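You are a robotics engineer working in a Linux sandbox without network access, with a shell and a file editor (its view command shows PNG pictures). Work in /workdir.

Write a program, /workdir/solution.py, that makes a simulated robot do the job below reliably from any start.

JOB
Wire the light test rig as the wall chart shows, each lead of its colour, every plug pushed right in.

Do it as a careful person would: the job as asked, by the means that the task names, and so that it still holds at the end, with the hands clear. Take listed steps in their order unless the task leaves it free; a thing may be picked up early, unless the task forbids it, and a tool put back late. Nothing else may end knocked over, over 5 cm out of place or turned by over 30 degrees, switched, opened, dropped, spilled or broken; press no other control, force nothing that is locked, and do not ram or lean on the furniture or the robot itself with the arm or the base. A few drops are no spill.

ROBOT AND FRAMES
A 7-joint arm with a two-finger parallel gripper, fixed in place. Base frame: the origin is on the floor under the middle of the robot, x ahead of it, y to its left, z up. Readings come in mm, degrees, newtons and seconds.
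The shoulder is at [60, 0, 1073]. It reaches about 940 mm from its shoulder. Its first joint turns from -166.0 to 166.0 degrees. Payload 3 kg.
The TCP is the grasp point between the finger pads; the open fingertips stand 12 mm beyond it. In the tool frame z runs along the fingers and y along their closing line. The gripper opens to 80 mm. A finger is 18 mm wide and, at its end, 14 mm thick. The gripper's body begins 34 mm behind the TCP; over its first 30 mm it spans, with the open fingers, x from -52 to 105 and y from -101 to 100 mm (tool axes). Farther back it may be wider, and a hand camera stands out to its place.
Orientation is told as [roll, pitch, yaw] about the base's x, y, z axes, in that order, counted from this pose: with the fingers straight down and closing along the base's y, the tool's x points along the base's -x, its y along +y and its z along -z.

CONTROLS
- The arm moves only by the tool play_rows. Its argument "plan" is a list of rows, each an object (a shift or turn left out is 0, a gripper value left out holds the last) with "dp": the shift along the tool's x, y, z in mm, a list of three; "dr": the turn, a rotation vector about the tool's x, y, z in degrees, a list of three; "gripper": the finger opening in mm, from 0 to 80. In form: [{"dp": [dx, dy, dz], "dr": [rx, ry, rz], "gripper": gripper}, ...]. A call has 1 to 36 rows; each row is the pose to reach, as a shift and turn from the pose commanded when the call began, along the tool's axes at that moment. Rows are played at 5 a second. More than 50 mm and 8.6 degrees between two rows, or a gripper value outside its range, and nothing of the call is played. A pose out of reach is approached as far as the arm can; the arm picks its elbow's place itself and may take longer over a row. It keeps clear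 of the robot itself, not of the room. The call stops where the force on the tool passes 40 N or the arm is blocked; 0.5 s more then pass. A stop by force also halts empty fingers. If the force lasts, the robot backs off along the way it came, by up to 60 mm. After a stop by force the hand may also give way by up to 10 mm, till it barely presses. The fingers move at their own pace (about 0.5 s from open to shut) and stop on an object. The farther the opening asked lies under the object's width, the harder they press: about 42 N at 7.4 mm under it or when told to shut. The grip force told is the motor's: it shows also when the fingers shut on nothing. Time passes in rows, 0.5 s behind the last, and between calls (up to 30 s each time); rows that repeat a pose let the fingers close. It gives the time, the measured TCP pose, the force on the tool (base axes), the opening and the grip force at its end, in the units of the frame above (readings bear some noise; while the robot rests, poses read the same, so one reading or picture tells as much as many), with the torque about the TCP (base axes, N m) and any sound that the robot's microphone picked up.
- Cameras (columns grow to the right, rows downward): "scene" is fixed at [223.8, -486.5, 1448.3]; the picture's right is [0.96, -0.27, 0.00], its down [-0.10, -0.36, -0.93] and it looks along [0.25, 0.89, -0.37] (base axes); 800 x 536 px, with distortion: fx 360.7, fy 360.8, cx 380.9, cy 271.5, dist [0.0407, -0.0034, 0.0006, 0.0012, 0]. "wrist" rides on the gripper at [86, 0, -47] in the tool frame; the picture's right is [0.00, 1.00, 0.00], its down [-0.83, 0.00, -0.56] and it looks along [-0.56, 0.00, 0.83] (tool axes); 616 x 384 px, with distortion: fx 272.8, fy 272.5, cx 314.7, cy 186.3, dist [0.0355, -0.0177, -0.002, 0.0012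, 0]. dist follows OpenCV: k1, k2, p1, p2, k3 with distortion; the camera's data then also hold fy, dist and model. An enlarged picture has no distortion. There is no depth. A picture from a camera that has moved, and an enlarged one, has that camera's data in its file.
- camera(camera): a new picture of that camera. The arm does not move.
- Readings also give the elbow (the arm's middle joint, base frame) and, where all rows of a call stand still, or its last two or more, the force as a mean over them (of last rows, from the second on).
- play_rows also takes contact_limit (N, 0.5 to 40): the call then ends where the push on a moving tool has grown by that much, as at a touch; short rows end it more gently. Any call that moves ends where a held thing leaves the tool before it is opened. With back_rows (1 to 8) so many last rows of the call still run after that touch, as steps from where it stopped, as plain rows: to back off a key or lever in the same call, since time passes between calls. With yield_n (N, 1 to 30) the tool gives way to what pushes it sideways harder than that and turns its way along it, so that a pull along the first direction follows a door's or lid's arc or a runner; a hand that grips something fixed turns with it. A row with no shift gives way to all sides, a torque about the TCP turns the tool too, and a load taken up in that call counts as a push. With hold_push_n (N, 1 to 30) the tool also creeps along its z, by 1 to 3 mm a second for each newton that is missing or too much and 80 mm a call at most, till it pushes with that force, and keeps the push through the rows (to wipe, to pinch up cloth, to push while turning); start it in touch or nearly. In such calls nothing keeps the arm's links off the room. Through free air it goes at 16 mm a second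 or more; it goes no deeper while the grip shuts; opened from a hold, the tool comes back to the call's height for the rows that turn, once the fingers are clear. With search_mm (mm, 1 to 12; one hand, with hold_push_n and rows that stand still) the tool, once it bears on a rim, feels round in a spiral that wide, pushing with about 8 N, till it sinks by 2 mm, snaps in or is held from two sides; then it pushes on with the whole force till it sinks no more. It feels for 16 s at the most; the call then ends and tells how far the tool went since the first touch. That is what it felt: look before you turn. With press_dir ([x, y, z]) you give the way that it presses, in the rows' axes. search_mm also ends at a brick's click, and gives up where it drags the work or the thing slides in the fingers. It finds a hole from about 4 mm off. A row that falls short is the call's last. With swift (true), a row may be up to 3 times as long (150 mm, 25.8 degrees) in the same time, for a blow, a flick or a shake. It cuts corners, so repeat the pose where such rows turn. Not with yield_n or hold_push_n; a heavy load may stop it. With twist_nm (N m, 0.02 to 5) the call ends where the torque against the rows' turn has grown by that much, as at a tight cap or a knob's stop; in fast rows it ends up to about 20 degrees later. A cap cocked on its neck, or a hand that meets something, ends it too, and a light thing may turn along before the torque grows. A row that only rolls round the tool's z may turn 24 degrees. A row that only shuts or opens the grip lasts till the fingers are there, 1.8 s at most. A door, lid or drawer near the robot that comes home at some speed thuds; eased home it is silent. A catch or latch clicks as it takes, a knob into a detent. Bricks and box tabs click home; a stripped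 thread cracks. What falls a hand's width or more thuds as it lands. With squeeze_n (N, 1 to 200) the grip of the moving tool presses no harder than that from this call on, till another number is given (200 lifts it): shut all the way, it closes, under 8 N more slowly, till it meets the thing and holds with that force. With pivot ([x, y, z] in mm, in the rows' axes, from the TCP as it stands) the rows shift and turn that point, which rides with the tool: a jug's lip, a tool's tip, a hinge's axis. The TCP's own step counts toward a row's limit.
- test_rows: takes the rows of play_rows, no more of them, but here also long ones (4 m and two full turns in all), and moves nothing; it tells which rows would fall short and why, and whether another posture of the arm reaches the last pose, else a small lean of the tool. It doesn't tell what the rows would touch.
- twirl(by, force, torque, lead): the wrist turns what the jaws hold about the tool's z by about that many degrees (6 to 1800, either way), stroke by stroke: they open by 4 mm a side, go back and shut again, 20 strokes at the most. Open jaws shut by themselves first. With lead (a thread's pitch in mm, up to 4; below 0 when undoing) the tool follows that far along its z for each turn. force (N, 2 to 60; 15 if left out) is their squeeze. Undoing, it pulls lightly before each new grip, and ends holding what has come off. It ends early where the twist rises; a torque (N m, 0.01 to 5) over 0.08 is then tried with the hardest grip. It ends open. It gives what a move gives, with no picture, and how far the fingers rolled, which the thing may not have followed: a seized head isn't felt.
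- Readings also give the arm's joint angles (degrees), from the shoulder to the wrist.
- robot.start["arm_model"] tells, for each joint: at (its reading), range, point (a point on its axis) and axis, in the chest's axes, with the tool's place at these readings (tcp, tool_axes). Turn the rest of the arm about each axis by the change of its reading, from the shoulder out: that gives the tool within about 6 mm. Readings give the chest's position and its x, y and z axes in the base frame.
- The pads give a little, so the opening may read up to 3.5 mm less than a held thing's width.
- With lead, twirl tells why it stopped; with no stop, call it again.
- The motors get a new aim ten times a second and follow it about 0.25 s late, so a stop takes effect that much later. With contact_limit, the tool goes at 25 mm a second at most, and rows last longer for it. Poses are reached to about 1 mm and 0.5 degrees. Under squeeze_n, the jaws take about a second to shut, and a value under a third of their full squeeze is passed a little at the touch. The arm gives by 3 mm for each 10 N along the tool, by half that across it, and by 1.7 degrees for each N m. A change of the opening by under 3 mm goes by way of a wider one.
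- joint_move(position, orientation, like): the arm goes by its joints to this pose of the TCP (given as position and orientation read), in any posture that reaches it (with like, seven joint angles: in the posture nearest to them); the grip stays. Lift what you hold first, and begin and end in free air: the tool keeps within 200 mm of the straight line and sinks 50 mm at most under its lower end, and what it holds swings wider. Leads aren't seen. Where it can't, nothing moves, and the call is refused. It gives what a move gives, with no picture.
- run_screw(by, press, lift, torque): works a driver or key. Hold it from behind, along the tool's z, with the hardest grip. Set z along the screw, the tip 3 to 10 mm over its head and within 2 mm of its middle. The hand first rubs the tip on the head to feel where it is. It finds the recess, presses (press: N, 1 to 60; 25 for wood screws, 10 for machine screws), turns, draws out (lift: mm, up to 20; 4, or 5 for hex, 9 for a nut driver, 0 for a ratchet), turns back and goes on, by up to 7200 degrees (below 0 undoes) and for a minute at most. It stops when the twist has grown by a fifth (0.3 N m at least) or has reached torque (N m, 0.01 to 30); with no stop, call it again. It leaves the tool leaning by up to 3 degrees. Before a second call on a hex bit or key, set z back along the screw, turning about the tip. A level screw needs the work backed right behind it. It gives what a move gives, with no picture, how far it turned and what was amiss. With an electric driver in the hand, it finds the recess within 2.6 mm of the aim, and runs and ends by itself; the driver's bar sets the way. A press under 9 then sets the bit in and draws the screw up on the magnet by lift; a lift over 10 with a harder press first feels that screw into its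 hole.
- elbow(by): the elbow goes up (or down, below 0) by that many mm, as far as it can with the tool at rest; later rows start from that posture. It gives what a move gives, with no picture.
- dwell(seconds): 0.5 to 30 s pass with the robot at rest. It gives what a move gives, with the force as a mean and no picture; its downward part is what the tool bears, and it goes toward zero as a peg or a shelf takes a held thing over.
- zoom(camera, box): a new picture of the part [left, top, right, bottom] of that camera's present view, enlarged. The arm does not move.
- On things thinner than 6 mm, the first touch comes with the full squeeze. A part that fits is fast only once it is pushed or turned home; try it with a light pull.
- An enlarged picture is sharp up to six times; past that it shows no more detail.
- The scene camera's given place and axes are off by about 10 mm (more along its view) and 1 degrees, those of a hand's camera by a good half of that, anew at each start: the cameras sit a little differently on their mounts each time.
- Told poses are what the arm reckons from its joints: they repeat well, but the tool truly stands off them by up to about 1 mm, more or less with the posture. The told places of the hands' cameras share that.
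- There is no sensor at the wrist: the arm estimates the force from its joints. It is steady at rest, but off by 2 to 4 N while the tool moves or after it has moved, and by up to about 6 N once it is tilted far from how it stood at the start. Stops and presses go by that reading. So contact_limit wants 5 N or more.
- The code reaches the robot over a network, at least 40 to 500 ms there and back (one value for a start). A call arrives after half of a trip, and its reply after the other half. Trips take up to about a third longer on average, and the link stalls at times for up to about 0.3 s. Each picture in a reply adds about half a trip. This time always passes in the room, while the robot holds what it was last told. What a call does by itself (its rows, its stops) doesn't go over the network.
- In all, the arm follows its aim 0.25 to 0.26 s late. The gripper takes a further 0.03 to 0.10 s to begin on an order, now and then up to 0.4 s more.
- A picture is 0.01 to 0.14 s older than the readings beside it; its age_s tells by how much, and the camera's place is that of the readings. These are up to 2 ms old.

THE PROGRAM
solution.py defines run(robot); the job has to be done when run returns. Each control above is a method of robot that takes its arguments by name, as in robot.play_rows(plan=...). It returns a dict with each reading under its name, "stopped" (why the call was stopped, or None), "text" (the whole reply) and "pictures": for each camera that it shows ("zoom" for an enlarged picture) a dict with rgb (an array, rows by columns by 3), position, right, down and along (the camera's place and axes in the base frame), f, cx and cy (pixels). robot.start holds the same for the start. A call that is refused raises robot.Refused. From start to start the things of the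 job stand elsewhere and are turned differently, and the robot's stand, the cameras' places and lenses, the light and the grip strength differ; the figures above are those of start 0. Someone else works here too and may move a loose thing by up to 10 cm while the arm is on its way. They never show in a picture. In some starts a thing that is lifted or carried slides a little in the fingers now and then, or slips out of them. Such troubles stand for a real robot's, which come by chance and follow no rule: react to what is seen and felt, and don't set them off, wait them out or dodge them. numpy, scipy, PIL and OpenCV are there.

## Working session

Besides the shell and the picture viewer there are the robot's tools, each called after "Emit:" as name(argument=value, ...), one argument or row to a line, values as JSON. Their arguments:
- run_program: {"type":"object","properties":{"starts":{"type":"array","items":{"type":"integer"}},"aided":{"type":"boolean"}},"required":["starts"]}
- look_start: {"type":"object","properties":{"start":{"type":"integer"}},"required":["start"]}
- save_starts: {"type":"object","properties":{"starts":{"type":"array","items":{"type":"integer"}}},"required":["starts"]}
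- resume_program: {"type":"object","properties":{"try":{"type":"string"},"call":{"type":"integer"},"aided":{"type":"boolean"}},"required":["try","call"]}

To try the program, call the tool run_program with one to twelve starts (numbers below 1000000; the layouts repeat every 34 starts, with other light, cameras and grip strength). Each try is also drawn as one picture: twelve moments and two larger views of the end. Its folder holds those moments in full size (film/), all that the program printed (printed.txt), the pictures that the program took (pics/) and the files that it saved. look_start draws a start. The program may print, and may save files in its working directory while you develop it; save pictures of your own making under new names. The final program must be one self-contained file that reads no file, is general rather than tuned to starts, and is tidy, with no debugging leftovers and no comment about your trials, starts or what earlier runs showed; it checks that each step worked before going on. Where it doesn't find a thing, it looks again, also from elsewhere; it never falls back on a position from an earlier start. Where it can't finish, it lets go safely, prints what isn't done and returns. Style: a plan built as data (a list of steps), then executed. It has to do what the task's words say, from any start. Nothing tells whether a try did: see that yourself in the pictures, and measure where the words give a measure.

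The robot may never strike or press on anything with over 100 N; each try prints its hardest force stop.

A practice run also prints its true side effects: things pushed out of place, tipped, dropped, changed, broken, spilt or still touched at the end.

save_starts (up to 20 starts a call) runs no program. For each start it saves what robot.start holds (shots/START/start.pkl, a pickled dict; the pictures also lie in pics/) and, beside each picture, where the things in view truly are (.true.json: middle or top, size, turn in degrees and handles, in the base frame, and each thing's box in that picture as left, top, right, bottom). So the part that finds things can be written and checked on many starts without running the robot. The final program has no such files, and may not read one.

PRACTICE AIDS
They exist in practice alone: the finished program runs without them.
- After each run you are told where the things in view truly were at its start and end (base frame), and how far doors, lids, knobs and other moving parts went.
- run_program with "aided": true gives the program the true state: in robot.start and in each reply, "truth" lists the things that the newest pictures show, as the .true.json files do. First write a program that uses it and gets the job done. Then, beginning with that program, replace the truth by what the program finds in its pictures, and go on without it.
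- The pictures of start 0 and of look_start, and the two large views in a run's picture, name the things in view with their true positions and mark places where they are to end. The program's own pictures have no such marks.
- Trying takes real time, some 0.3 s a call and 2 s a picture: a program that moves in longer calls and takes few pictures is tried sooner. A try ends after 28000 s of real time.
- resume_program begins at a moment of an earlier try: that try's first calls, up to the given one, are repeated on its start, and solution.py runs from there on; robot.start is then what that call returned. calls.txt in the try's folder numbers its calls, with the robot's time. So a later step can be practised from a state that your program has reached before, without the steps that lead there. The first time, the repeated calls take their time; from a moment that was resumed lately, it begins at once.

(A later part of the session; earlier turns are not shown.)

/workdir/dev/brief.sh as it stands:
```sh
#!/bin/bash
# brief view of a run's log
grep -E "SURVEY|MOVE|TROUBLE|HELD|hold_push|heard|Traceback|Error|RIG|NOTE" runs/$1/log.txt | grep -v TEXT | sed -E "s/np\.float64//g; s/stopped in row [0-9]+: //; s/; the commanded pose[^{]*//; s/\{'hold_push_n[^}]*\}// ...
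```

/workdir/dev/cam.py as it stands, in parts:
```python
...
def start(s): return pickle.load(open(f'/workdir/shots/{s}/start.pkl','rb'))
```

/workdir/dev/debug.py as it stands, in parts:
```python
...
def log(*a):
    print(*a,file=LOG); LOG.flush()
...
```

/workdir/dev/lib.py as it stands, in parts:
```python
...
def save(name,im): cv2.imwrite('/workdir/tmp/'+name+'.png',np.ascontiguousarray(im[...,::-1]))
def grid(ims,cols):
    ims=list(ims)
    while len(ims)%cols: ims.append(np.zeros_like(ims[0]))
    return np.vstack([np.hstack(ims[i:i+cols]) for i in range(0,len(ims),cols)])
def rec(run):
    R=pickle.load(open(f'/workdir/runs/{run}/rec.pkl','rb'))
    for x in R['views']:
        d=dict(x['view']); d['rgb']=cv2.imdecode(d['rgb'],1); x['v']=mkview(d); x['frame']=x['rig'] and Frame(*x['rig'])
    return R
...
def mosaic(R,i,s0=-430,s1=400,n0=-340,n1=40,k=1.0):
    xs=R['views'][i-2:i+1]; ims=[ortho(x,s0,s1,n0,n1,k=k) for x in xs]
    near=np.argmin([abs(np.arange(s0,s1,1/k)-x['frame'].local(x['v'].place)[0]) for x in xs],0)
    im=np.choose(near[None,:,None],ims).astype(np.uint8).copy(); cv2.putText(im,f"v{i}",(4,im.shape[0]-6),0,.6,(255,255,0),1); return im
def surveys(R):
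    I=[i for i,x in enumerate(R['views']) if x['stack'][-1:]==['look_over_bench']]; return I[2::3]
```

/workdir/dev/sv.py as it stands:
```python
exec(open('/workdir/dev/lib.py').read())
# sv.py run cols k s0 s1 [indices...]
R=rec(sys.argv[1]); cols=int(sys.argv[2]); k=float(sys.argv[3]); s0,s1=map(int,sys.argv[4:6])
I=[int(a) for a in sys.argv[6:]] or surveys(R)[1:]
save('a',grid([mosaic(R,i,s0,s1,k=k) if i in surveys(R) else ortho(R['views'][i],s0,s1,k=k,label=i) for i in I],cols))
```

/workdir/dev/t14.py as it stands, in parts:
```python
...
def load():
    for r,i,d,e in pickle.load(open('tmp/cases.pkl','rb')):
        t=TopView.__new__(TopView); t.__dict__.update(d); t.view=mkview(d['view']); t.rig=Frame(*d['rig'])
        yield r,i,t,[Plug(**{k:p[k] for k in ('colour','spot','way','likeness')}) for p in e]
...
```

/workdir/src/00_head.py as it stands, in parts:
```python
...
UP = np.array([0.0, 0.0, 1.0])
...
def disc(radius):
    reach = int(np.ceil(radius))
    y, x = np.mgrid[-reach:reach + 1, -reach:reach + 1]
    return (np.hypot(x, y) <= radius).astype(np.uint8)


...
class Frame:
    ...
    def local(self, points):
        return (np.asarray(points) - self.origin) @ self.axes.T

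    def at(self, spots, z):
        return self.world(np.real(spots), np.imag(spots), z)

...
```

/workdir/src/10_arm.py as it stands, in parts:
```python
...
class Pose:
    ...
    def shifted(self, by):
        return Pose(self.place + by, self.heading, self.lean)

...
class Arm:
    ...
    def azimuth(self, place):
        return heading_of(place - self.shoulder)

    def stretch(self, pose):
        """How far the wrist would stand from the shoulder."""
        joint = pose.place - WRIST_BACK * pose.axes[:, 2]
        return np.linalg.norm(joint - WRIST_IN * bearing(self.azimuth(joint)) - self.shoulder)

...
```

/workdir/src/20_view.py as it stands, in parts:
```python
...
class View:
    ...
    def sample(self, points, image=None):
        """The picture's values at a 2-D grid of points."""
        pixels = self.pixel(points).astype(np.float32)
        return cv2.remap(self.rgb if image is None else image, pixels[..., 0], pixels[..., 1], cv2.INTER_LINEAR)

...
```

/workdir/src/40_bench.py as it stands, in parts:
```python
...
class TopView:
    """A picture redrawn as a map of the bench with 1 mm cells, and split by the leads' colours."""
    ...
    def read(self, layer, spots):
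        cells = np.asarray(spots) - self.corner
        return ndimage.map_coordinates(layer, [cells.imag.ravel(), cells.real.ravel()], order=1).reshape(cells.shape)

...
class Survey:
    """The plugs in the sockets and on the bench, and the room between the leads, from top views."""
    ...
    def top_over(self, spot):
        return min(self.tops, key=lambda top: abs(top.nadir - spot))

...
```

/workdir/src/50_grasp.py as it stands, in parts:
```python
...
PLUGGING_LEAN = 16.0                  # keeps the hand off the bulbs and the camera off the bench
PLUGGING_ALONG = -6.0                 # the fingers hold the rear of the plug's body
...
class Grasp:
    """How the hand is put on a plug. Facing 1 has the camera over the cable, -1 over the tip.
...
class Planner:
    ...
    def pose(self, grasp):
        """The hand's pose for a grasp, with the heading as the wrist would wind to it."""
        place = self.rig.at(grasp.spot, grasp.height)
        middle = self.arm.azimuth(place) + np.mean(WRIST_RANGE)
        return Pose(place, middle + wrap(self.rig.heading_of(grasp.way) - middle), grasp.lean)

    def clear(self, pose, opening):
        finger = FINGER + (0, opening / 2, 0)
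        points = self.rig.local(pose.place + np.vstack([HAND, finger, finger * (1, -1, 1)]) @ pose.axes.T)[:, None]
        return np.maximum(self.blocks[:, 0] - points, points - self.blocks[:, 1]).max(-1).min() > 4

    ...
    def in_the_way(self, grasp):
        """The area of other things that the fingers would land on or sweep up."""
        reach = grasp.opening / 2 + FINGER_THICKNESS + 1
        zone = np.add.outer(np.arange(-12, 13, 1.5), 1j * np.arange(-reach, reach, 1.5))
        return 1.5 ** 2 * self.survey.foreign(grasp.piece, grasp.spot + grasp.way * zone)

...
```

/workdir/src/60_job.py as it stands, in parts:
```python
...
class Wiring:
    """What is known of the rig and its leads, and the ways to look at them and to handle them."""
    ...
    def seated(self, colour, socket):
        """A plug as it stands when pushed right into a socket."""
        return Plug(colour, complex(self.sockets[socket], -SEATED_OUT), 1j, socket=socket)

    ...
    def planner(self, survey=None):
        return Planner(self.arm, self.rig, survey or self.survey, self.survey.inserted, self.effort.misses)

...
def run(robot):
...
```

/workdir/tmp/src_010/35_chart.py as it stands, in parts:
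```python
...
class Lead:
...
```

View /workdir/tmp/a.png

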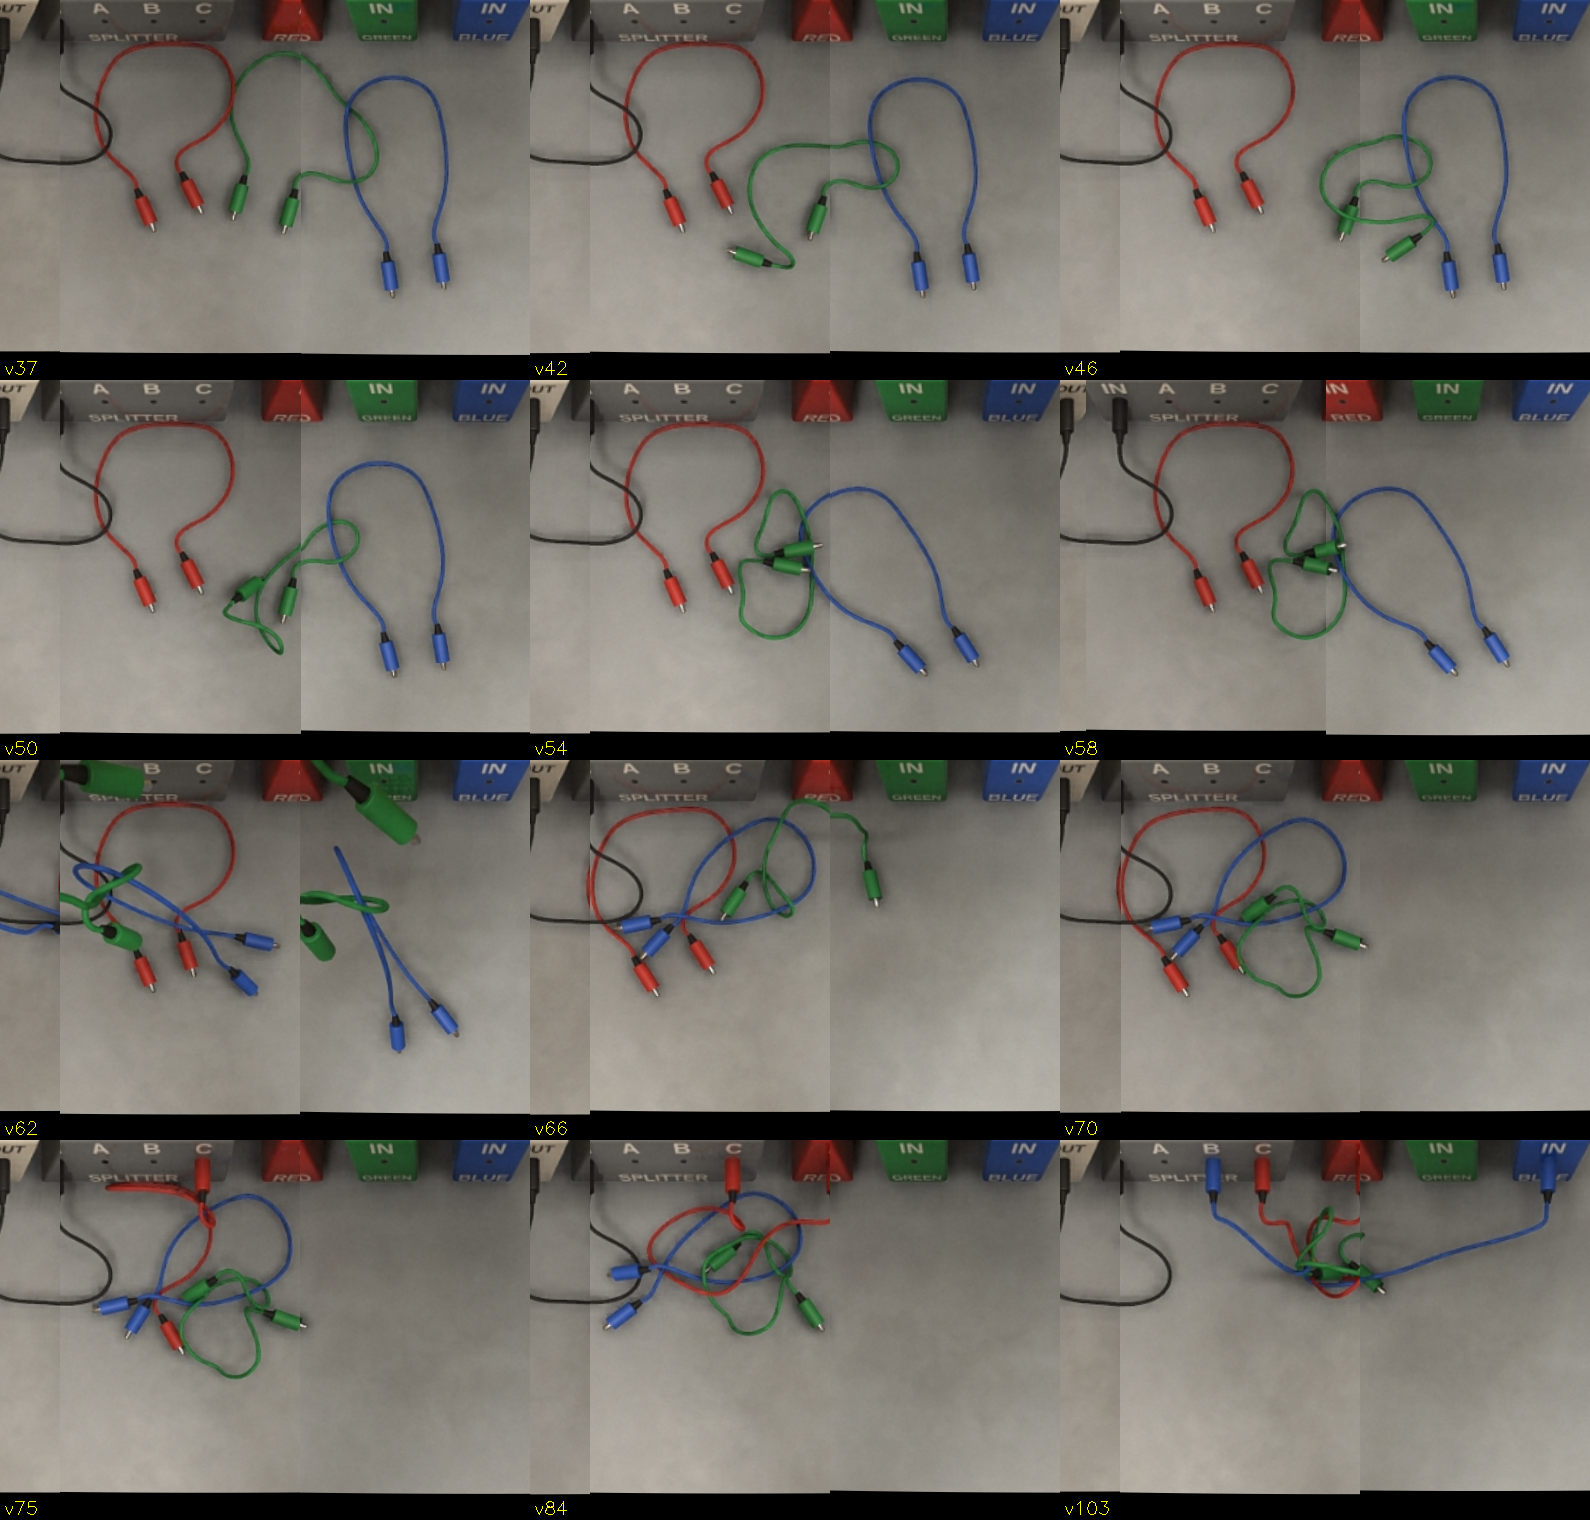

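```bash
cd /workdir && dev/brief.sh 012_start5 150 | grep -E "MOVE" | sed -n '9,24p'; cat > dev/t18.py <<'E'
exec(open('/workdir/dev/lib.py').read())
def setup(run,i,start=None):
    R=rec(run); xs=R['views'][i-2:i+1]; rig=xs[-1]['frame']
    st=pickle.load(open(f'/workdir/shots/{int(run.split("start")[1])%34}/start.pkl','rb'))
    class Rb: start=st
    job=Wiring(Rb); job.rig=rig; job.sockets=xs[-1]['sockets']; job.filled=set(xs[-1]['seated'])
    job.leads=[Lead('black',('supply OUT','dimmer IN')),Lead('black',('dimmer OUT','splitter IN')),Lead('red',('splitter C','red IN')),Lead('green',('splitter A','green IN')),Lead('blue',('splitter B','blue IN'))]
    seats=[job.seated(l.colour,s) for l in job.leads for s in l.sockets if s in job.filled]
    job.survey=Survey([TopView(x['v'],rig) for x in xs],seats)
    return job
if __name__=='__main__':
  for i in (42,46,50):
    job=setup('012_start5',i); P=job.planner(); print(i,job.rig.local(job.arm.shoulder))
    for p in job.survey.loose:
        if p.colour=='green':
            g=Grasp(p,1,PLUGGING_LEAN,PLUGGING_ALONG); pose=P.pose(g)
            print(np.round(p.spot),round(np.angle(p.way/1j,deg=True)),'wind',round(pose.heading-job.arm.azimuth(pose.place)),'stretch',round(job.arm.stretch(pose.shifted(130*UP))),P.clear(pose,g.opening),P.in_the_way(g)/7)
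E
python dev/t18.py
```

```text
MOVE dimmer OUT PLUG cost 0.00 swing -67 k(-174,-144)@67 f1 (-6,0) a0 k0 g6
  v33 MOVE dimmer OUT PLUG cost 0.00 swing -67 k(-174,-145)@67 f1 (-6,0) a0 k0 g6
MOVE green IN PLUG cost 0.00 swing -164 g(38,-158)@164 f1 (-6,0) a0 k0 g6
  v38 MOVE green IN PLUG cost 0.00 swing -162 g(38,-159)@162 f1 (-6,0) a0 k0 g6
MOVE green IN SHIFT cost 1.81 swing -73 g(19,-217)@73 f1 (7,0) a0 k0 g4.5
  v43 MOVE green IN SHIFT cost 1.81 swing -71 g(18,-217)@71 f1 (7,0) a0 k0 g4.5
MOVE green IN SHIFT cost 3.31 swing 236 g(140,-208)@124 f-1 (7,0) a0 k0 g4.5
  v47 MOVE green IN SHIFT cost 3.08 swing 235 g(142,-208)@125 f-1 (0,0) a0 k0 g4.5
MOVE splitter A SHIFT cost 4.81 swing 191 g(88,-181)@169 f-1 (7,0) a0 k0 g4.5
  v51 MOVE splitter A SHIFT cost 5.31 swing 192 g(88,-181)@168 f-1 (0,0) a-14 k0 g4.5
MOVE splitter A SHIFT cost 7.86 swing -258 g(57,-146)@-102 f-1 (-36,-49) a0 k0 g4.0
  v55 MOVE splitter A SHIFT cost 7.88 swing -258 g(57,-147)@-102 f-1 (-38,-49) a0 k0 g4.0
MOVE splitter A SHIFT cost 7.93 swing -259 g(57,-146)@-101 f-1 (-32,-58) a0 k0 g4.0
  v59 MOVE splitter A SHIFT cost 8.03 swing -259 g(58,-146)@-101 f1 (-6,-74) a0 k0 g4.0
MOVE green IN SHIFT cost 10.41 swing 147 g(117,-147)@-147 f-1 (-78,-3) a0 k-25 g4.0
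MOVE splitter A SHIFT cost 7.58 swing 163 g(142,-84)@-163 f-1 (0,0) a0 k0 g4.5
42 [  22.95 -687.68  332.51]
(19-217j) 73 wind 73 stretch 368 True 7.6425347
(86-178j) 164 wind 171 stretch 488 True 0.0
46 [  22.95 -687.68  332.51]
(140-208j) 124 wind 138 stretch 454 True 10.182632
(87-180j) 161 wind 168 stretch 486 True 27.32343
50 [  22.95 -687.68  332.51]
(88-181j) 169 wind 176 stretch 486 True 9.978658
(52-165j) -50 wind -47 stretch 394 True 13.279703
```

```bash
cd /workdir && cat > dev/t19.py <<'E'
import sys
exec(open('/workdir/dev/t18.py').read().replace("__name__=='__main__'","False"))
def show(job,p,k=5,r=45):
    S,N=np.meshgrid(np.arange(-r,r,1/k),np.arange(r,-r,-1/k)); Z=p.spot+S+1j*N
    top=job.survey.top_over(p.spot); im=top.view.sample(job.rig.at(Z,7)).copy()
    cl=job.survey.read(job.survey.clutter,Z); own=(Z-p.spot)/p.way
    g=Grasp(p,1,PLUGGING_LEAN,PLUGGING_ALONG); reach=g.opening/2+15
    zone=(abs(own.real+6)<12)&(abs(own.imag)<reach)
    on=(np.abs(own.imag) < np.interp(own.real, (-30, -18, 17, 17.1), (6, 10, 10, 4), left=0)) & (own.real < 26)
    b=im.copy(); b[(cl>0.3)&~on]=(255,0,255)
    for m in (zone,on): b[cv2.morphologyEx(m.astype(np.uint8),cv2.MORPH_GRADIENT,disc(1))>0]=(255,255,0)
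    return b
if __name__=='__main__':
    ims=[]
    for i in (42,46,50):
        job=setup('012_start5',i)
        ims+=[show(job,p,4) for p in job.survey.loose if p.colour=='green']
    save('a',grid(ims,3))
E
python dev/t19.py
```

```text
(no output)
```

View /workdir/tmp/a.png

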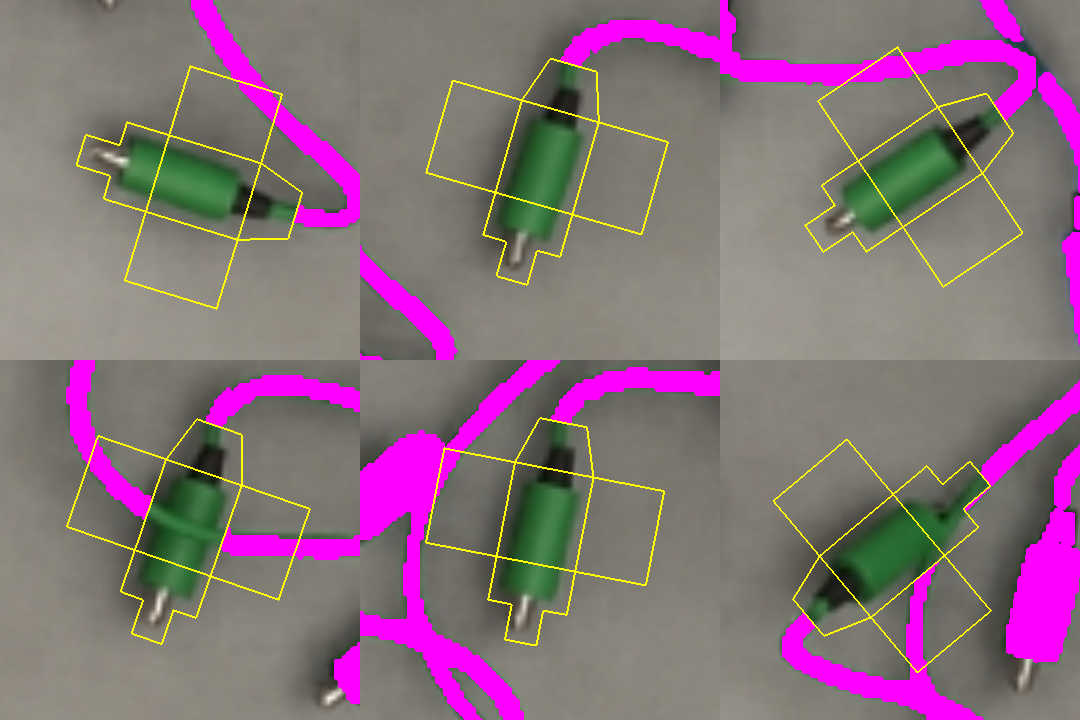

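```bash
cd /workdir && dev/brief.sh 012_start11 200 | grep -v "^  v" | sed -E 's/ [rgb]\([^ ]*//g; s/\| IN.*\| TW/TW/' | head -64; python - <<'E'
exec(open('/workdir/dev/lib.py').read())
print(surveys(rec('012_start11')))
E
```

```text
SURVEY v10 k(-270,-177)@178:1.51 k(-218,-178)@180:1.25 k(-207,-269)@-170:1.43 k(-156,-260)@-168:1.44
SURVEY v13 k(-270,-176)@178:1.50 k(-207,-268)@-169:1.45 k(-156,-258)@-169:1.42
RIG Frame(origin=array([495.96050901, 536.0867384 , 740.49144423]), heading=(44.94184817988074)) [-0.9   1.71  1.67 -0.34  0.55 -0.13]
NOTE order ['dimmer IN', 'splitter IN', 'green IN', 'red IN', 'blue IN']
MOVE supply OUT PLUG cost 0.00 swing -178 k(-270,-176)@178 f1 (-6,0) a0 k0 g6
   HELD v15 [((0, 90), [-0.8, 4.9, -7.8])]
   #45 t99 insert play10  at -340.4,-19.1,49.8 w13.0 f[ 1. -9.  2.]  sank{'went': [3.5, 3.5, 0.3], 'heard': 'snap'}
SURVEY v18 k(-208,-269)@-171:1.33 k(-208,-232)@-150:0.98 k(-156,-259)@-169:1.44
MOVE dimmer IN SHIFT cost 3.95 swing 150 k(-208,-232)@-150 f-1 (-101,30) a0 k0 g4.0
SURVEY v22 k(-272,-235)@-19:0.85 k(-244,-274)@-110:1.39 k(-243,-205)@-87:1.36
MOVE dimmer IN PLUG cost 2.51 swing 110 k(-244,-274)@-110 f1 (-6,0) a0 k-20 g6
   HELD v24 [((0, 91), [-0.8, 5.2, -9.1])]
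   #84 t199 insert play10  at -256.5,-19.3,50.7 w12.8 f[-0. -7.  1.]  sank{'went': [3.8, 4.0, 0.4], 'heard': 'snap'}
SURVEY v27 k(-264,-219)@141:1.11 k(-245,-224)@166:1.19 | IN supUT:1.1,0 d
MOVE dimmer IN SHIFT cost 0.00 swing 0 k(-256,-12)@0 f1 (-6,0) a0.0 k0.0 g4.0
   #97 t230 pick play18  at -255.3,-58.4,79.9 w13.0 f[-1.  1. -1.]   {'heard': 'pop'}
SURVEY v30 k(-304,-103)@20:1.50 k(-272,-234)@154:1.05 k(-257,-240)@165:1.17
MOVE dimmer IN SHIFT cost 4.84 swing 206 k(-272,-234)@154 f-1 (-59,1) a0 k0 g4.0
TROUBLE in pick a finger came down on something
SURVEY v34 k(-304,-103)@19:1.49 k(-273,-234)@153:1.00 k(-258,-241)@165:1.16
MOVE dimmer IN SHIFT cost 4.96 swing 207 k(-273,-234)@153 f-1 (-69,3) a0 k0 g4.0
SURVEY v38 k(-361,-148)@-16:1.48 k(-323,-235)@-109:1.35 k(-322,-179)@-45:1.14
MOVE dimmer IN PLUG cost 2.51 swing 109 k(-323,-235)@-109 f1 (-6,0) a0 k-20 g6
   HELD v40 [((-12, 84), [-1.0, 4.2, -7.0])]
   #149 t356 insert play10  at -256.6,-18.4,51.3 w13.0 f[ 2. -9.  2.]  sank{'went': [4.2, 4.8, 0.3], 'heard': 'snap'}
SURVEY v43 k(-364,-146)@-24:1.47 k(-325,-177)@-49:1.35 | IN supUT:1.1,1 d
MOVE dimmer OUT PLUG cost 0.00 swing 24 k(-364,-146)@-24 f1 (-6,0) a0 k0 g6
   HELD v45 [((-3, 80), [-1.0, 3.0, -5.1])]
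   #169 t414 insert play10  at -204.7,-20.9,49.9 w12.8 f[-1. -8.  1.]   {'went': [1.2, 1.8, -0.3]}
TROUBLE in insert the plug did not snap in
SURVEY v48 k(-290,-154)@23:1.29 k(-257,-152)@-32:1.37 | IN supUT:1.1,0 di
MOVE dimmer OUT PLUG cost 0.78 swing 32 k(-257,-152)@-32 f1 (-6,0) a0 k-20 g6
   HELD v50 [((2, 84), [-0.3, 5.0, -6.3])]
   #192 t475 insert play10  at -204.0,-19.0,49.3 w12.8 f[-0. -7.  0.]  sank{'went': [4.6, 4.2, -1.0], 'heard': 'snap'}
SURVEY v53 k(-226,-42)@82:1.50 | IN supUT:1.2,0 dimIN:1.1,1 dimUT:1.1,1 |
MOVE splitter IN SHIFT cost 3.95 swing -82 k(-226,-42)@82 f1 (-88,62) a0 k0 g4.0
TROUBLE in pick the hand did not get where it was sent
SURVEY v57 k(-211,-20)@43:1.28 | IN supUT:1.1,0 dimIN:1.1,2 dimUT:1.0,0 |
MOVE splitter IN SHIFT cost 3.95 swing -43 k(-211,-20)@43 f1 (-108,0) a0 k0 g4.0
   #226 t546 look_over_bench play7  at -260.3,-116.8,289.7 w79.8 f[ 2. -0.  1.]   {'heard': 'pop, thud'}
SURVEY v61 k(-246,-32)@-145:0.91 k(-139,-108)@-54:1.41 | IN supUT:1.2,0 d
MOVE dimmer OUT PLUG cost 0.00 swing 54 k(-139,-108)@-54 f1 (-6,0) a0 k0 g6
   HELD v63 [((0, 85), [-1.0, 2.3, -6.6])]
   #242 t586 insert play10  at -204.4,-18.9,52.0 w13.0 f[-1. -9. -0.]  sank{'went': [2.0, 1.9, 1.8]}
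TROUBLE in insert the plug did not snap in
SURVEY v66 k(-208,-119)@45:1.40 k(-89,-117)@14:1.48 | IN supUT:1.1,1 dimI
MOVE dimmer OUT PLUG cost 0.00 swing -14 k(-89,-117)@14 f1 (-6,0) a0 k0 g6
   HELD v68 [((2, 77), [-0.6, 2.2, -4.5])]
   #265 t652 insert play10  at -204.7,-20.5,51.9 w13.3 f[ 1. -8.  1.]   {'went': [1.0, 1.8, 0.7]}
TROUBLE in insert the hand did not get where it was sent
SURVEY v71 k(-218,-127)@2:1.37 k(-131,-104)@26:1.43 | IN supUT:1.2,0 dimI
MOVE splitter IN PLUG cost 0.00 swing -2 k(-218,-127)@2 f1 (-6,0) a0 k0 g6
   HELD v73 [((-5, 91), [-1.3, 3.2, -7.8])]
   #288 t704 insert play10  at -132.4,-16.9,50.2 w12.8 f[ 2. -9.  0.]  sank{'went': [4.8, 4.9, 0.3], 'heard': 'snap'}
SURVEY v76 k(-96,-94)@29:1.44 | IN supUT:1.2,0 dimIN:1.1,-0 splIN:1.2,0 |
MOVE dimmer OUT PLUG cost 0.00 swing -29 k(-96,-94)@29 f1 (-6,0) a0 k0 g6
   HELD v78 [((-170, 90), [-0.8, 2.9, -8.4])]
   #307 t745 insert play10  at -204.2,-16.7,49.9 w12.8 f[ 0. -9.  2.]  sank{'went': [4.8, 4.8, 0.2], 'heard': 'snap'}
   #309 t749 insert/let_go/rise play6  at -204.3,-46.6,164.7 w23.8 f[ 1.  0. -2.]   {'heard': 'pop'}
   #310 t752 look_over_bench play8  at -260.1,-116.4,290.5 w80.0 f[ 1.  2. -0.]   {'heard': 'pop'}
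SURVEY v81 k(-297,-49)@135:1.40 k(-176,-47)@-46:1.38 | IN supUT:1.2,0 dim
TROUBLE in wire its plugs are not both in their sockets
MOVE green IN SHIFT cost 1.58 swing 148 f-1 (0,0) a0 k0 g4.5
SURVEY v85 k(-297,-48)@134:1.39 k(-175,-47)@-47:1.42 | IN supUT:1.1,1 dim
[10, 13, 18, 22, 27, 30, 34, 38, 43, 48, 53, 57, 61, 66, 71, 76, 81, 85, 90, 94, 99, 104, 109, 114, 118, 123, 127, 131, 135, 139, 143, 147, 151, 155, 159, 163, 167, 171, 175, 179, 183, 188]
```

```bash
cd /workdir && cat > dev/t20.py <<'E'
import re,glob,sys
rows=[]
for f in sorted(sum((glob.glob(f'runs/{a}_start*/log.txt') for a in sys.argv[1:]),[])):
    L=open(f).read().split('\n'); cur=None
    for l in L:
        if 'MOVE' in l: cur=dict(run=f.split('/')[1],move=re.sub(r'.*MOVE ','',l))
        m=re.search(r' pick play4 .* at [-\d.]+,[-\d.]+,([-\d.]+) w([\d.]+)',l)
        if m and cur and 'z' not in cur: cur['z']=float(m[1]); cur['w']=float(m[2])
        m=re.search(r'HELD v\d+ \[\(\((-?\d+), (\d+)\), \[(.*?)\]',l)
        if m and cur: cur['yaw']=int(m[1]); cur['tilt']=int(m[2]); cur['off']=m[3]
        m=re.search(r'hold_push_n.* at ([-\d.]+),([-\d.]+),([-\d.]+) w',l)
        if m and cur: cur['n']=float(m[2]); cur['snap']='snap' in l; rows.append(cur)
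        m=re.search(r'grip_force: ([\d.]+)',l)
        if m and cur: cur['gf']=float(m[1])
print(len(rows),'insertions',sum(r['snap'] for r in rows),'snapped')
for r in rows:
    if not r['snap'] or r.get('z',0)>16.3 or r.get('tilt',90)<84: print(r['run'],r['move'][:60],'|z',r.get('z'),r.get('w'),'tilt',r.get('tilt'),r.get('yaw'),r.get('off'),'n',r['n'],r['snap'],r.get('gf'))
print(sorted({(r['run'],round(r['gf'])) for r in rows if r is next(x for x in rows if x['run']==r['run'])}))
E
python dev/t20.py 010 012
```

```text
226 insertions 219 snapped
010_start0 red IN PLUG cost 0.00 swing 53 r(-10,-132)@-53 f1 (-6,0) a0  |z 15.0 12.6 tilt 62 10 -0.3, 13.7, -1.4 n -28.1 False 42.1
010_start2 red IN PLUG cost 0.00 swing 27 r(170,-198)@-27 f1 (-6,0) a0  |z 14.7 13.2 tilt 60 163 -0.5, 1.8, -2.1 n -20.5 False 32.1
012_start11 dimmer OUT PLUG cost 0.00 swing 22 k(-364,-146)@-22 f1 (-6,0 |z 14.7 12.8 tilt 80 -3 -1.0, 3.0, -5.1 n -20.9 False 27.4
012_start11 dimmer OUT PLUG cost 0.00 swing 53 k(-138,-106)@-53 f1 (-6,0 |z 14.4 13.0 tilt 85 0 -1.0, 2.3, -6.6 n -18.9 False 26.7
012_start11 dimmer OUT PLUG cost 0.00 swing -13 k(-89,-117)@13 f1 (-6,0) |z 14.4 13.3 tilt 77 2 -0.6, 2.2, -4.5 n -20.5 False 26.6
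012_start5 green IN PLUG cost 0.00 swing -162 g(38,-159)@162 f1 (-6,0)  |z 14.9 12.9 tilt 90 0 -0.8, 3.6, -8.0 n -20.4 False 23.1
012_start5 splitter B PLUG cost 0.00 swing -170 b(57,-194)@170 f1 (-6,0 |z 15.0 13.3 tilt 66 178 -0.7, 6.1, -2.9 n -25.0 False 23.0
[('010_start0', 42), ('010_start1', 25), ('010_start12', 22), ('010_start14', 26), ('010_start15', 27), ('010_start2', 32), ('010_start26', 30), ('010_start33', 32), ('010_start6', 34), ('010_start7', 35), ('012_start10', 22), ('012_start11', 27), ('012_start13', 22), ('012_start15', 28), ('012_start16', 25), ('012_start17', 42), ('012_start18', 38), ('012_start2', 32), ('012_start3', 37), ('012_start5', 23), ('012_start8', 29), ('012_start9', 25)]
```

```bash
cd /workdir && python dev/sv.py 012_start11 5 1.0 -420 -60 10 13 18 22 27 30 38 43 48 53 57 61 66 71 76 81 127 147 171 188
```

```text
(no output)
```

View /workdir/tmp/a.png

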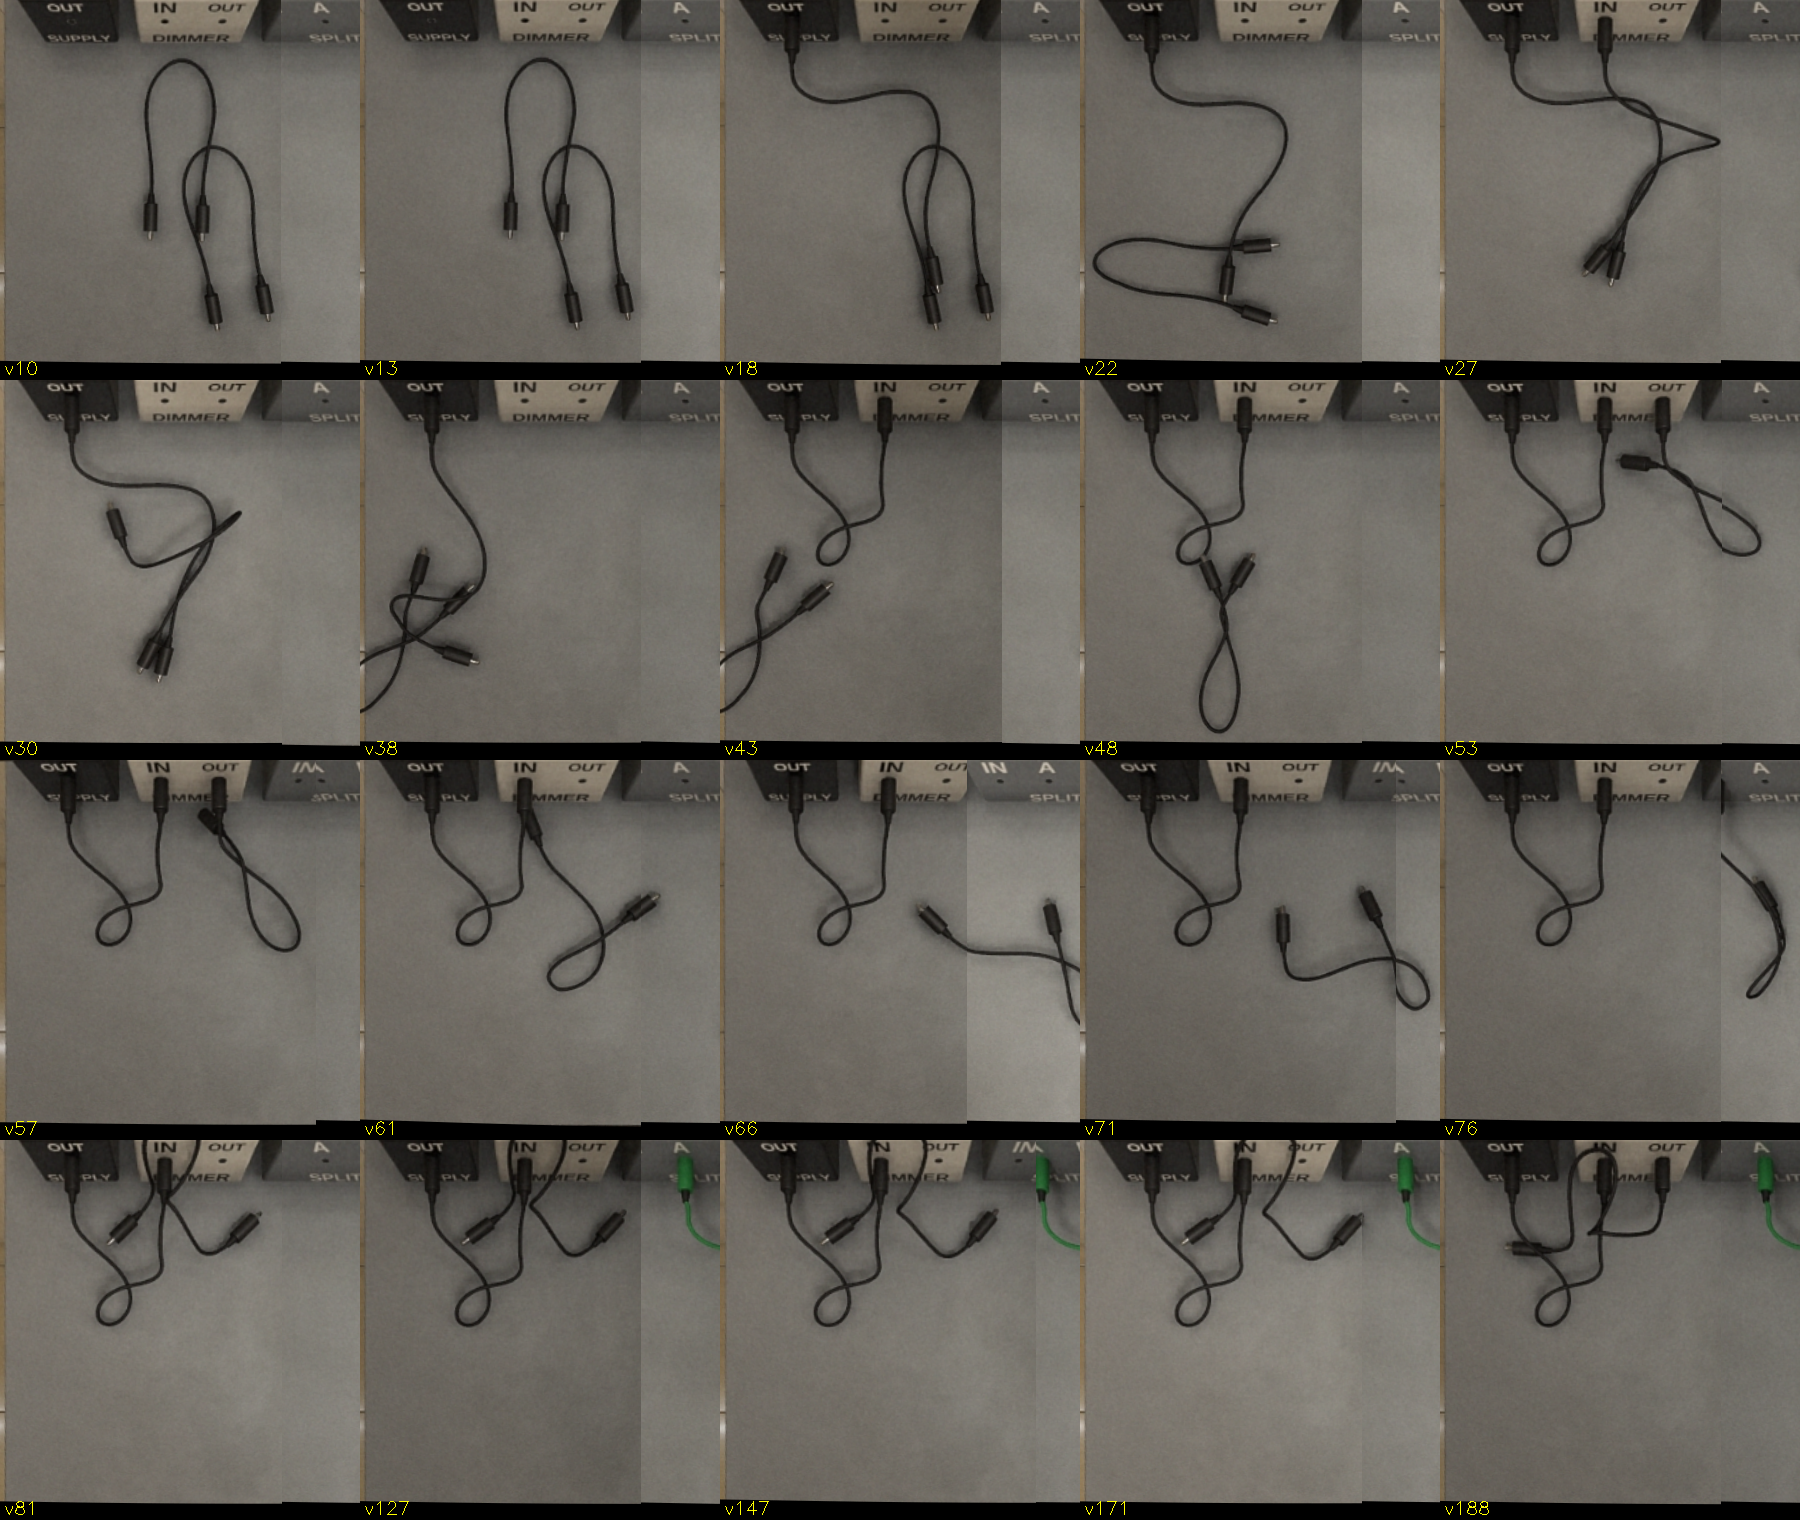

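```bash
cd /workdir && for s in 2 3 9 13 15 16 18; do echo "== $s"; dev/brief.sh 012_start$s 120 | grep -E "^  v.*(SHIFT|cost [1-9])|TROUBLE|pop|thud|NOTE"; done; grep -B6 -A3 -m1 "TROUBLE" runs/012_start18/log.txt | cut -c1-260; grep -A4 "MOVE splitter IN SHIFT cost 3.95 swing -82" runs/012_start11/log.txt | tail -3 | cut -c1-250;  grep -B3 -m1 "TROUBLE in insert the hand" runs/012_start11/log.txt | cut -c1-250
```

```text
== 2
NOTE order ['dimmer IN', 'splitter IN', 'red IN', 'green IN', 'blue IN']
  v34 MOVE splitter C SHIFT cost 2.54 swing -202 r(-1,-185)@-158 f1 (14,0) a0 k-15 g4.5
  v53 MOVE green IN SHIFT cost 4.39 swing 193 g(52,-156)@167 f1 (-1,-77) a0 k25 g4.0
TROUBLE in pick the fingers closed on nothing
  v57 MOVE green IN SHIFT cost 5.38 swing 194 g(52,-156)@166 f1 (-1,-75) a0 k25 g4.0
TROUBLE in pick the fingers closed on nothing
  v61 MOVE green IN SHIFT cost 5.52 swing 194 g(52,-156)@166 f1 (-2,-74) a0 k0 g4.0
   #224 t513 lay_down/carry play27  at 172.1,-170.2,115.1 w0.0 f[-0.  1. -2.]   {'heard': 'pop'}
  v75 MOVE splitter B SHIFT cost 2.04 swing -210 b(288,-252)@-150 f-1 (0,0) a14 k0 g4.5
== 3
NOTE order ['splitter IN', 'dimmer IN', 'red IN', 'green IN', 'blue IN']
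  v14 MOVE splitter IN SHIFT cost 1.58 swing -174 k(-211,-123)@174 f1 (0,0) a0 k0 g4.5
  v23 MOVE splitter IN SHIFT cost 1.58 swing 95 k(-171,-121)@-95 f-1 (0,0) a0 k0 g4.5
  v47 MOVE red IN SHIFT cost 1.81 swing 239 r(-2,-192)@121 f-1 (7,0) a0 k0 g4.5
  v51 MOVE red IN PLUG cost 1.92 swing 169 r(-42,-189)@-169 f1 (-6,0) a0 k0 g6
  v66 MOVE splitter B SHIFT cost 2.51 swing -161 b(295,-218)@161 f1 (14,0) a-14 k0 g4.5
== 9
NOTE order ['dimmer IN', 'splitter IN', 'green IN', 'red IN', 'blue IN']
  v34 MOVE green IN SHIFT cost 4.91 swing -179 g(54,-173)@179 f-1 (-115,-15) a0 k25 g4.0
  v43 MOVE splitter A SHIFT cost 3.08 swing -112 g(137,-181)@112 f1 (-39,-3) a0 k0 g4.0
== 13
NOTE order ['dimmer IN', 'splitter IN', 'red IN', 'green IN', 'blue IN']
TROUBLE in choose_move a plug is not to be seen
== 15
NOTE order ['dimmer IN', 'red IN', 'splitter IN', 'green IN', 'blue IN']
  v24 MOVE red IN SHIFT cost 1.81 swing 156 r(-76,-141)@-156 f-1 (7,0) a0 k0 g4.5
== 16
NOTE order ['dimmer IN', 'splitter IN', 'red IN', 'blue IN', 'green IN']
  v19 MOVE supply OUT SHIFT cost 3.09 swing 23 k(-265,-40)@-23 f1 (-39,0) a0 k0 g4.0
  v48 MOVE blue IN SHIFT cost 2.54 swing 142 b(247,-125)@-142 f-1 (14,0) a0 k15 g4.5
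  v57 MOVE splitter B SHIFT cost 1.81 swing -242 b(201,-161)@-118 f-1 (-7,0) a0 k0 g4.5
== 18
NOTE order ['dimmer IN', 'splitter IN', 'red IN', 'green IN', 'blue IN']
  v59 MOVE blue IN SHIFT cost 1.58 swing 149 b(124,-243)@-149 f-1 (0,0) a0 k0 g4.5
   #228 t447 look_over_bench play22  at 219.5,-116.4,289.8 w80.1 f[-0.  0.  1.]   {'heard': 'thud'}
TROUBLE in look_closer the hand did not get where it was sent
   #228 t447 look_over_bench play22  at 219.5,-116.4,289.8 w80.1 f[-0.  0.  1.] q[ 35  20 -15  96  -4  85 -23]  {'heard': 'thud'}
   #230 t449 look_over_bench play8  at -20.1,-115.4,288.9 w80.1 f[ 0.  2. -0.] q[ 48  11  -4 108   0  83  -1]  
   #232 t452 look_over_bench play9  at -259.9,-115.7,289.7 w80.1 f[ 1. -0. -0.] q[63 19  4 97  7 85 20]  
SURVEY v62 b(240,-275)@-110:1.42 | IN supUT:1.1,0 dimIN:1.1,0 dimUT:1.1,1 splIN:1.2,0 spl C:1.1,2 redIN:1.1,2 spl A:1.1,2 greIN:1.1,2 spl B:1.1,2 | TW 100 100 
MOVE blue IN PLUG cost 0.00 swing 110 b(240,-275)@-110 f1 (-6,0) a0 k0 g6
   #234 t456 look_closer play18  at 298.2,-292.7,169.4 w80.1 f[ 1. -1.  0.] q[ 25   5 -24 139  14  41  54]  
TROUBLE in look_closer the hand did not get where it was sent
   #235 t461 look_over_bench play18  at 254.2,-115.8,290.1 w80.1 f[1. 1. 1.] q[ 31  22 -13  92  -5  86 -26]  
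   #237 t463 look_over_bench play8  at 14.8,-116.3,288.3 w80.1 f[-0. -1. -0.] q[ 44  11  -3 108  -1  83  -4]  
   #239 t465 look_over_bench play8  at -225.5,-115.0,289.6 w80.1 f[-1.  2.  2.] q[ 59  17   4 100   6  84  17]  
  v54 MOVE splitter IN SHIFT cost 3.88 swing -76 k(-228,-42)@76 f1 (-88,51) a0 k0 g4.0
   #203 t496 pick play8  at -154.9,-112.3,36.8 w13.9 f[ 2. -0.  1.] q[ 54  39  12 110 -15  32   4]  
   #204 t499 pick play11 {'contact_limit': 7} at -155.4,-113.2,12.0 w13.9 f[-0.  1.  2.] q[ 55  42  12 109 -16  30   4]  
   #265 t652 insert play10 {'hold_push_n': 20, 'search_mm': 5} at -204.7,-20.5,51.9 w13.3 f[ 1. -8.  1.] q[ 57  48  11  93 -29  28  43]  {'the tool went since the first touch': [1.0, 1.8, 0.7]}
      TEXT clock: 651.5 | position: [336.9, 666.5, 792.4] | orientation: [0.0, -14.0, 44.6] | ft_force: [0.6, -9.4, -4.0] | mean force: [-4.84, -5.98, 0.61] | wrist_torque: [-0.18, 0.36, 0.06] | gripper_width: 13.3 | grip_force: 26.6 | joint angles: 
   #266 t654 insert play7  at -207.7,-60.6,55.0 w13.3 f[ 1.  1. -1.] q[ 60  42   8 104 -33  20  50]  
TROUBLE in insert the hand did not get where it was sent
```

```bash
cd /workdir && grep -A14 "MOVE splitter IN SHIFT cost 3.95 swing -82" runs/012_start11/log.txt | sed -n '5,9p' | cut -c1-250; grep -E "^   #(21[89]|22[0-8]) " runs/012_start2/log.txt | cut -c1-150; grep -E "^   #(22[0-8]) " runs/012_start18/log.txt | cut -c1-150; python - <<'E'
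exec(open('/workdir/dev/lib.py').read())
ims=[]
for run,I,s0 in (('012_start2',(47,52,64,69),-130),('012_start9',(33,37,42,46),-130),('012_start3',(13,17,22,26),-420),('012_start18',(58,62),-60),('012_start16',(18,22),-420)):
    R=rec(run); S=surveys(R)
    for i in I:
        i=min(S,key=lambda j:abs(j-i)); ims.append(mosaic(R,i,s0,s0+420,-335,30)); cv2.putText(ims[-1],run[4:],(60,358),0,.5,(255,255,0),1)
save('a',grid(ims,4))
E
```

```text
   #204 t499 pick play11 {'contact_limit': 7} at -155.4,-113.2,12.0 w13.9 f[-0.  1.  2.] q[ 55  42  12 109 -16  30   4]  
   #205 t502 pick play4  at -155.4,-113.0,12.2 w1.4 f[ 0.  1. -0.] q[ 54  42  12 109 -16  30   4]  
   #206 t503 pick play7  at -155.0,-113.0,15.3 w0.0 f[ 1.  0. -0.] q[ 54  42  12 110 -16  30   4] stopped in row 3: the held thing left the tool; the commanded pose is now the measured one 
TROUBLE in pick the hand did not get where it was sent
   #207 t505 recover/let_go play4  at -155.0,-113.3,14.4 w24.1 f[ 1.  0. -1.] q[ 54  42  12 110 -16  30   4]  
   #218 t496 look_closer play9  at 4.6,-86.8,167.2 w79.9 f[-1.  1. -2.] q[ 44  17   7 121   5  48  41]  
   #220 t500 pick play11  at -19.0,-135.1,36.5 w14.0 f[-0. -0. -1.] q[ 52  27   2 134  -2  20  81]  
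   #221 t503 pick play10 {'contact_limit': 7} at -19.0,-135.4,12.6 w14.0 f[ 0.  1. -2.] q[ 53  30   1 133  -3  17  82]  
   #222 t504 pick play4  at -19.0,-135.4,12.6 w2.2 f[ 0.  0. -1.] q[ 53  30   1 133  -3  17  82]  
   #223 t506 pick play7  at -19.3,-136.1,44.6 w2.2 f[-1.  1. -2.] q[ 53  25   2 134  -2  20  82]  
   #224 t513 lay_down/carry play27  at 172.1,-170.2,115.1 w0.0 f[-0.  1. -2.] q[ 15  12  17 142  -8  27 -86]  {'heard': 'pop'}
   #225 t515 lay_down play6  at 171.9,-172.4,32.7 w0.0 f[-0.  0. -2.] q[ 18  25  12 140 -16  17 -80]  
   #226 t517 lay_down play9 {'contact_limit': 7} at 172.6,-171.7,13.7 w0.0 f[-1.  2.  1.] q[ 20  28   9 139 -18  14 -78]  
   #227 t519 lay_down/let_go play4  at 172.6,-171.7,13.7 w24.0 f[-1.  2.  0.] q[ 20  28   9 139 -18  14 -78]  
   #228 t521 lay_down/let_go/rise play7  at 172.0,-170.9,164.5 w24.0 f[-0. -2. -2.] q[ 15   4  18 142  -2  35 -90]  
   #220 t426 pick play10 {'contact_limit': 7} at 123.2,-243.5,13.3 w22.8 f[ 1. -2.  1.] q[ 34  24  -7 148  17   8 -65]  
   #221 t428 pick play4  at 123.2,-243.5,13.3 w12.9 f[ 0. -2.  1.] q[ 34  24  -7 148  17   8 -65]  
   #222 t430 pick play7  at 123.8,-243.7,44.5 w12.9 f[ 1. -1.  1.] q[ 37  18 -10 150  15  12 -63]  
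   #223 t435 lay_down/carry play21  at 152.6,-192.6,114.6 w12.9 f[ 1. -1.  0.] q[  27   11   -4  142    2   27 -158]  
   #224 t436 lay_down play6  at 151.5,-192.9,32.8 w12.9 f[0. 0. 0.] q[  27   24   -3  140    5   16 -161]  
   #225 t439 lay_down play9 {'contact_limit': 7} at 152.3,-192.9,13.2 w12.9 f[-2. -2. -1.] q[  26   28   -2  139    5   14 -161]  
   #226 t440 lay_down/let_go play4  at 152.3,-192.9,13.3 w24.0 f[-2. -2. -1.] q[  26   28   -2  139    5   14 -161]  
   #227 t442 lay_down/let_go/rise play7  at 152.0,-193.4,164.9 w24.0 f[-1. -1.  1.] q[  29    4   -6  141    0   35 -157]  
   #228 t447 look_over_bench play22  at 219.5,-116.4,289.8 w80.1 f[-0.  0.  1.] q[ 35  20 -15  96  -4  85 -23]  {'heard': 'thud'}
```

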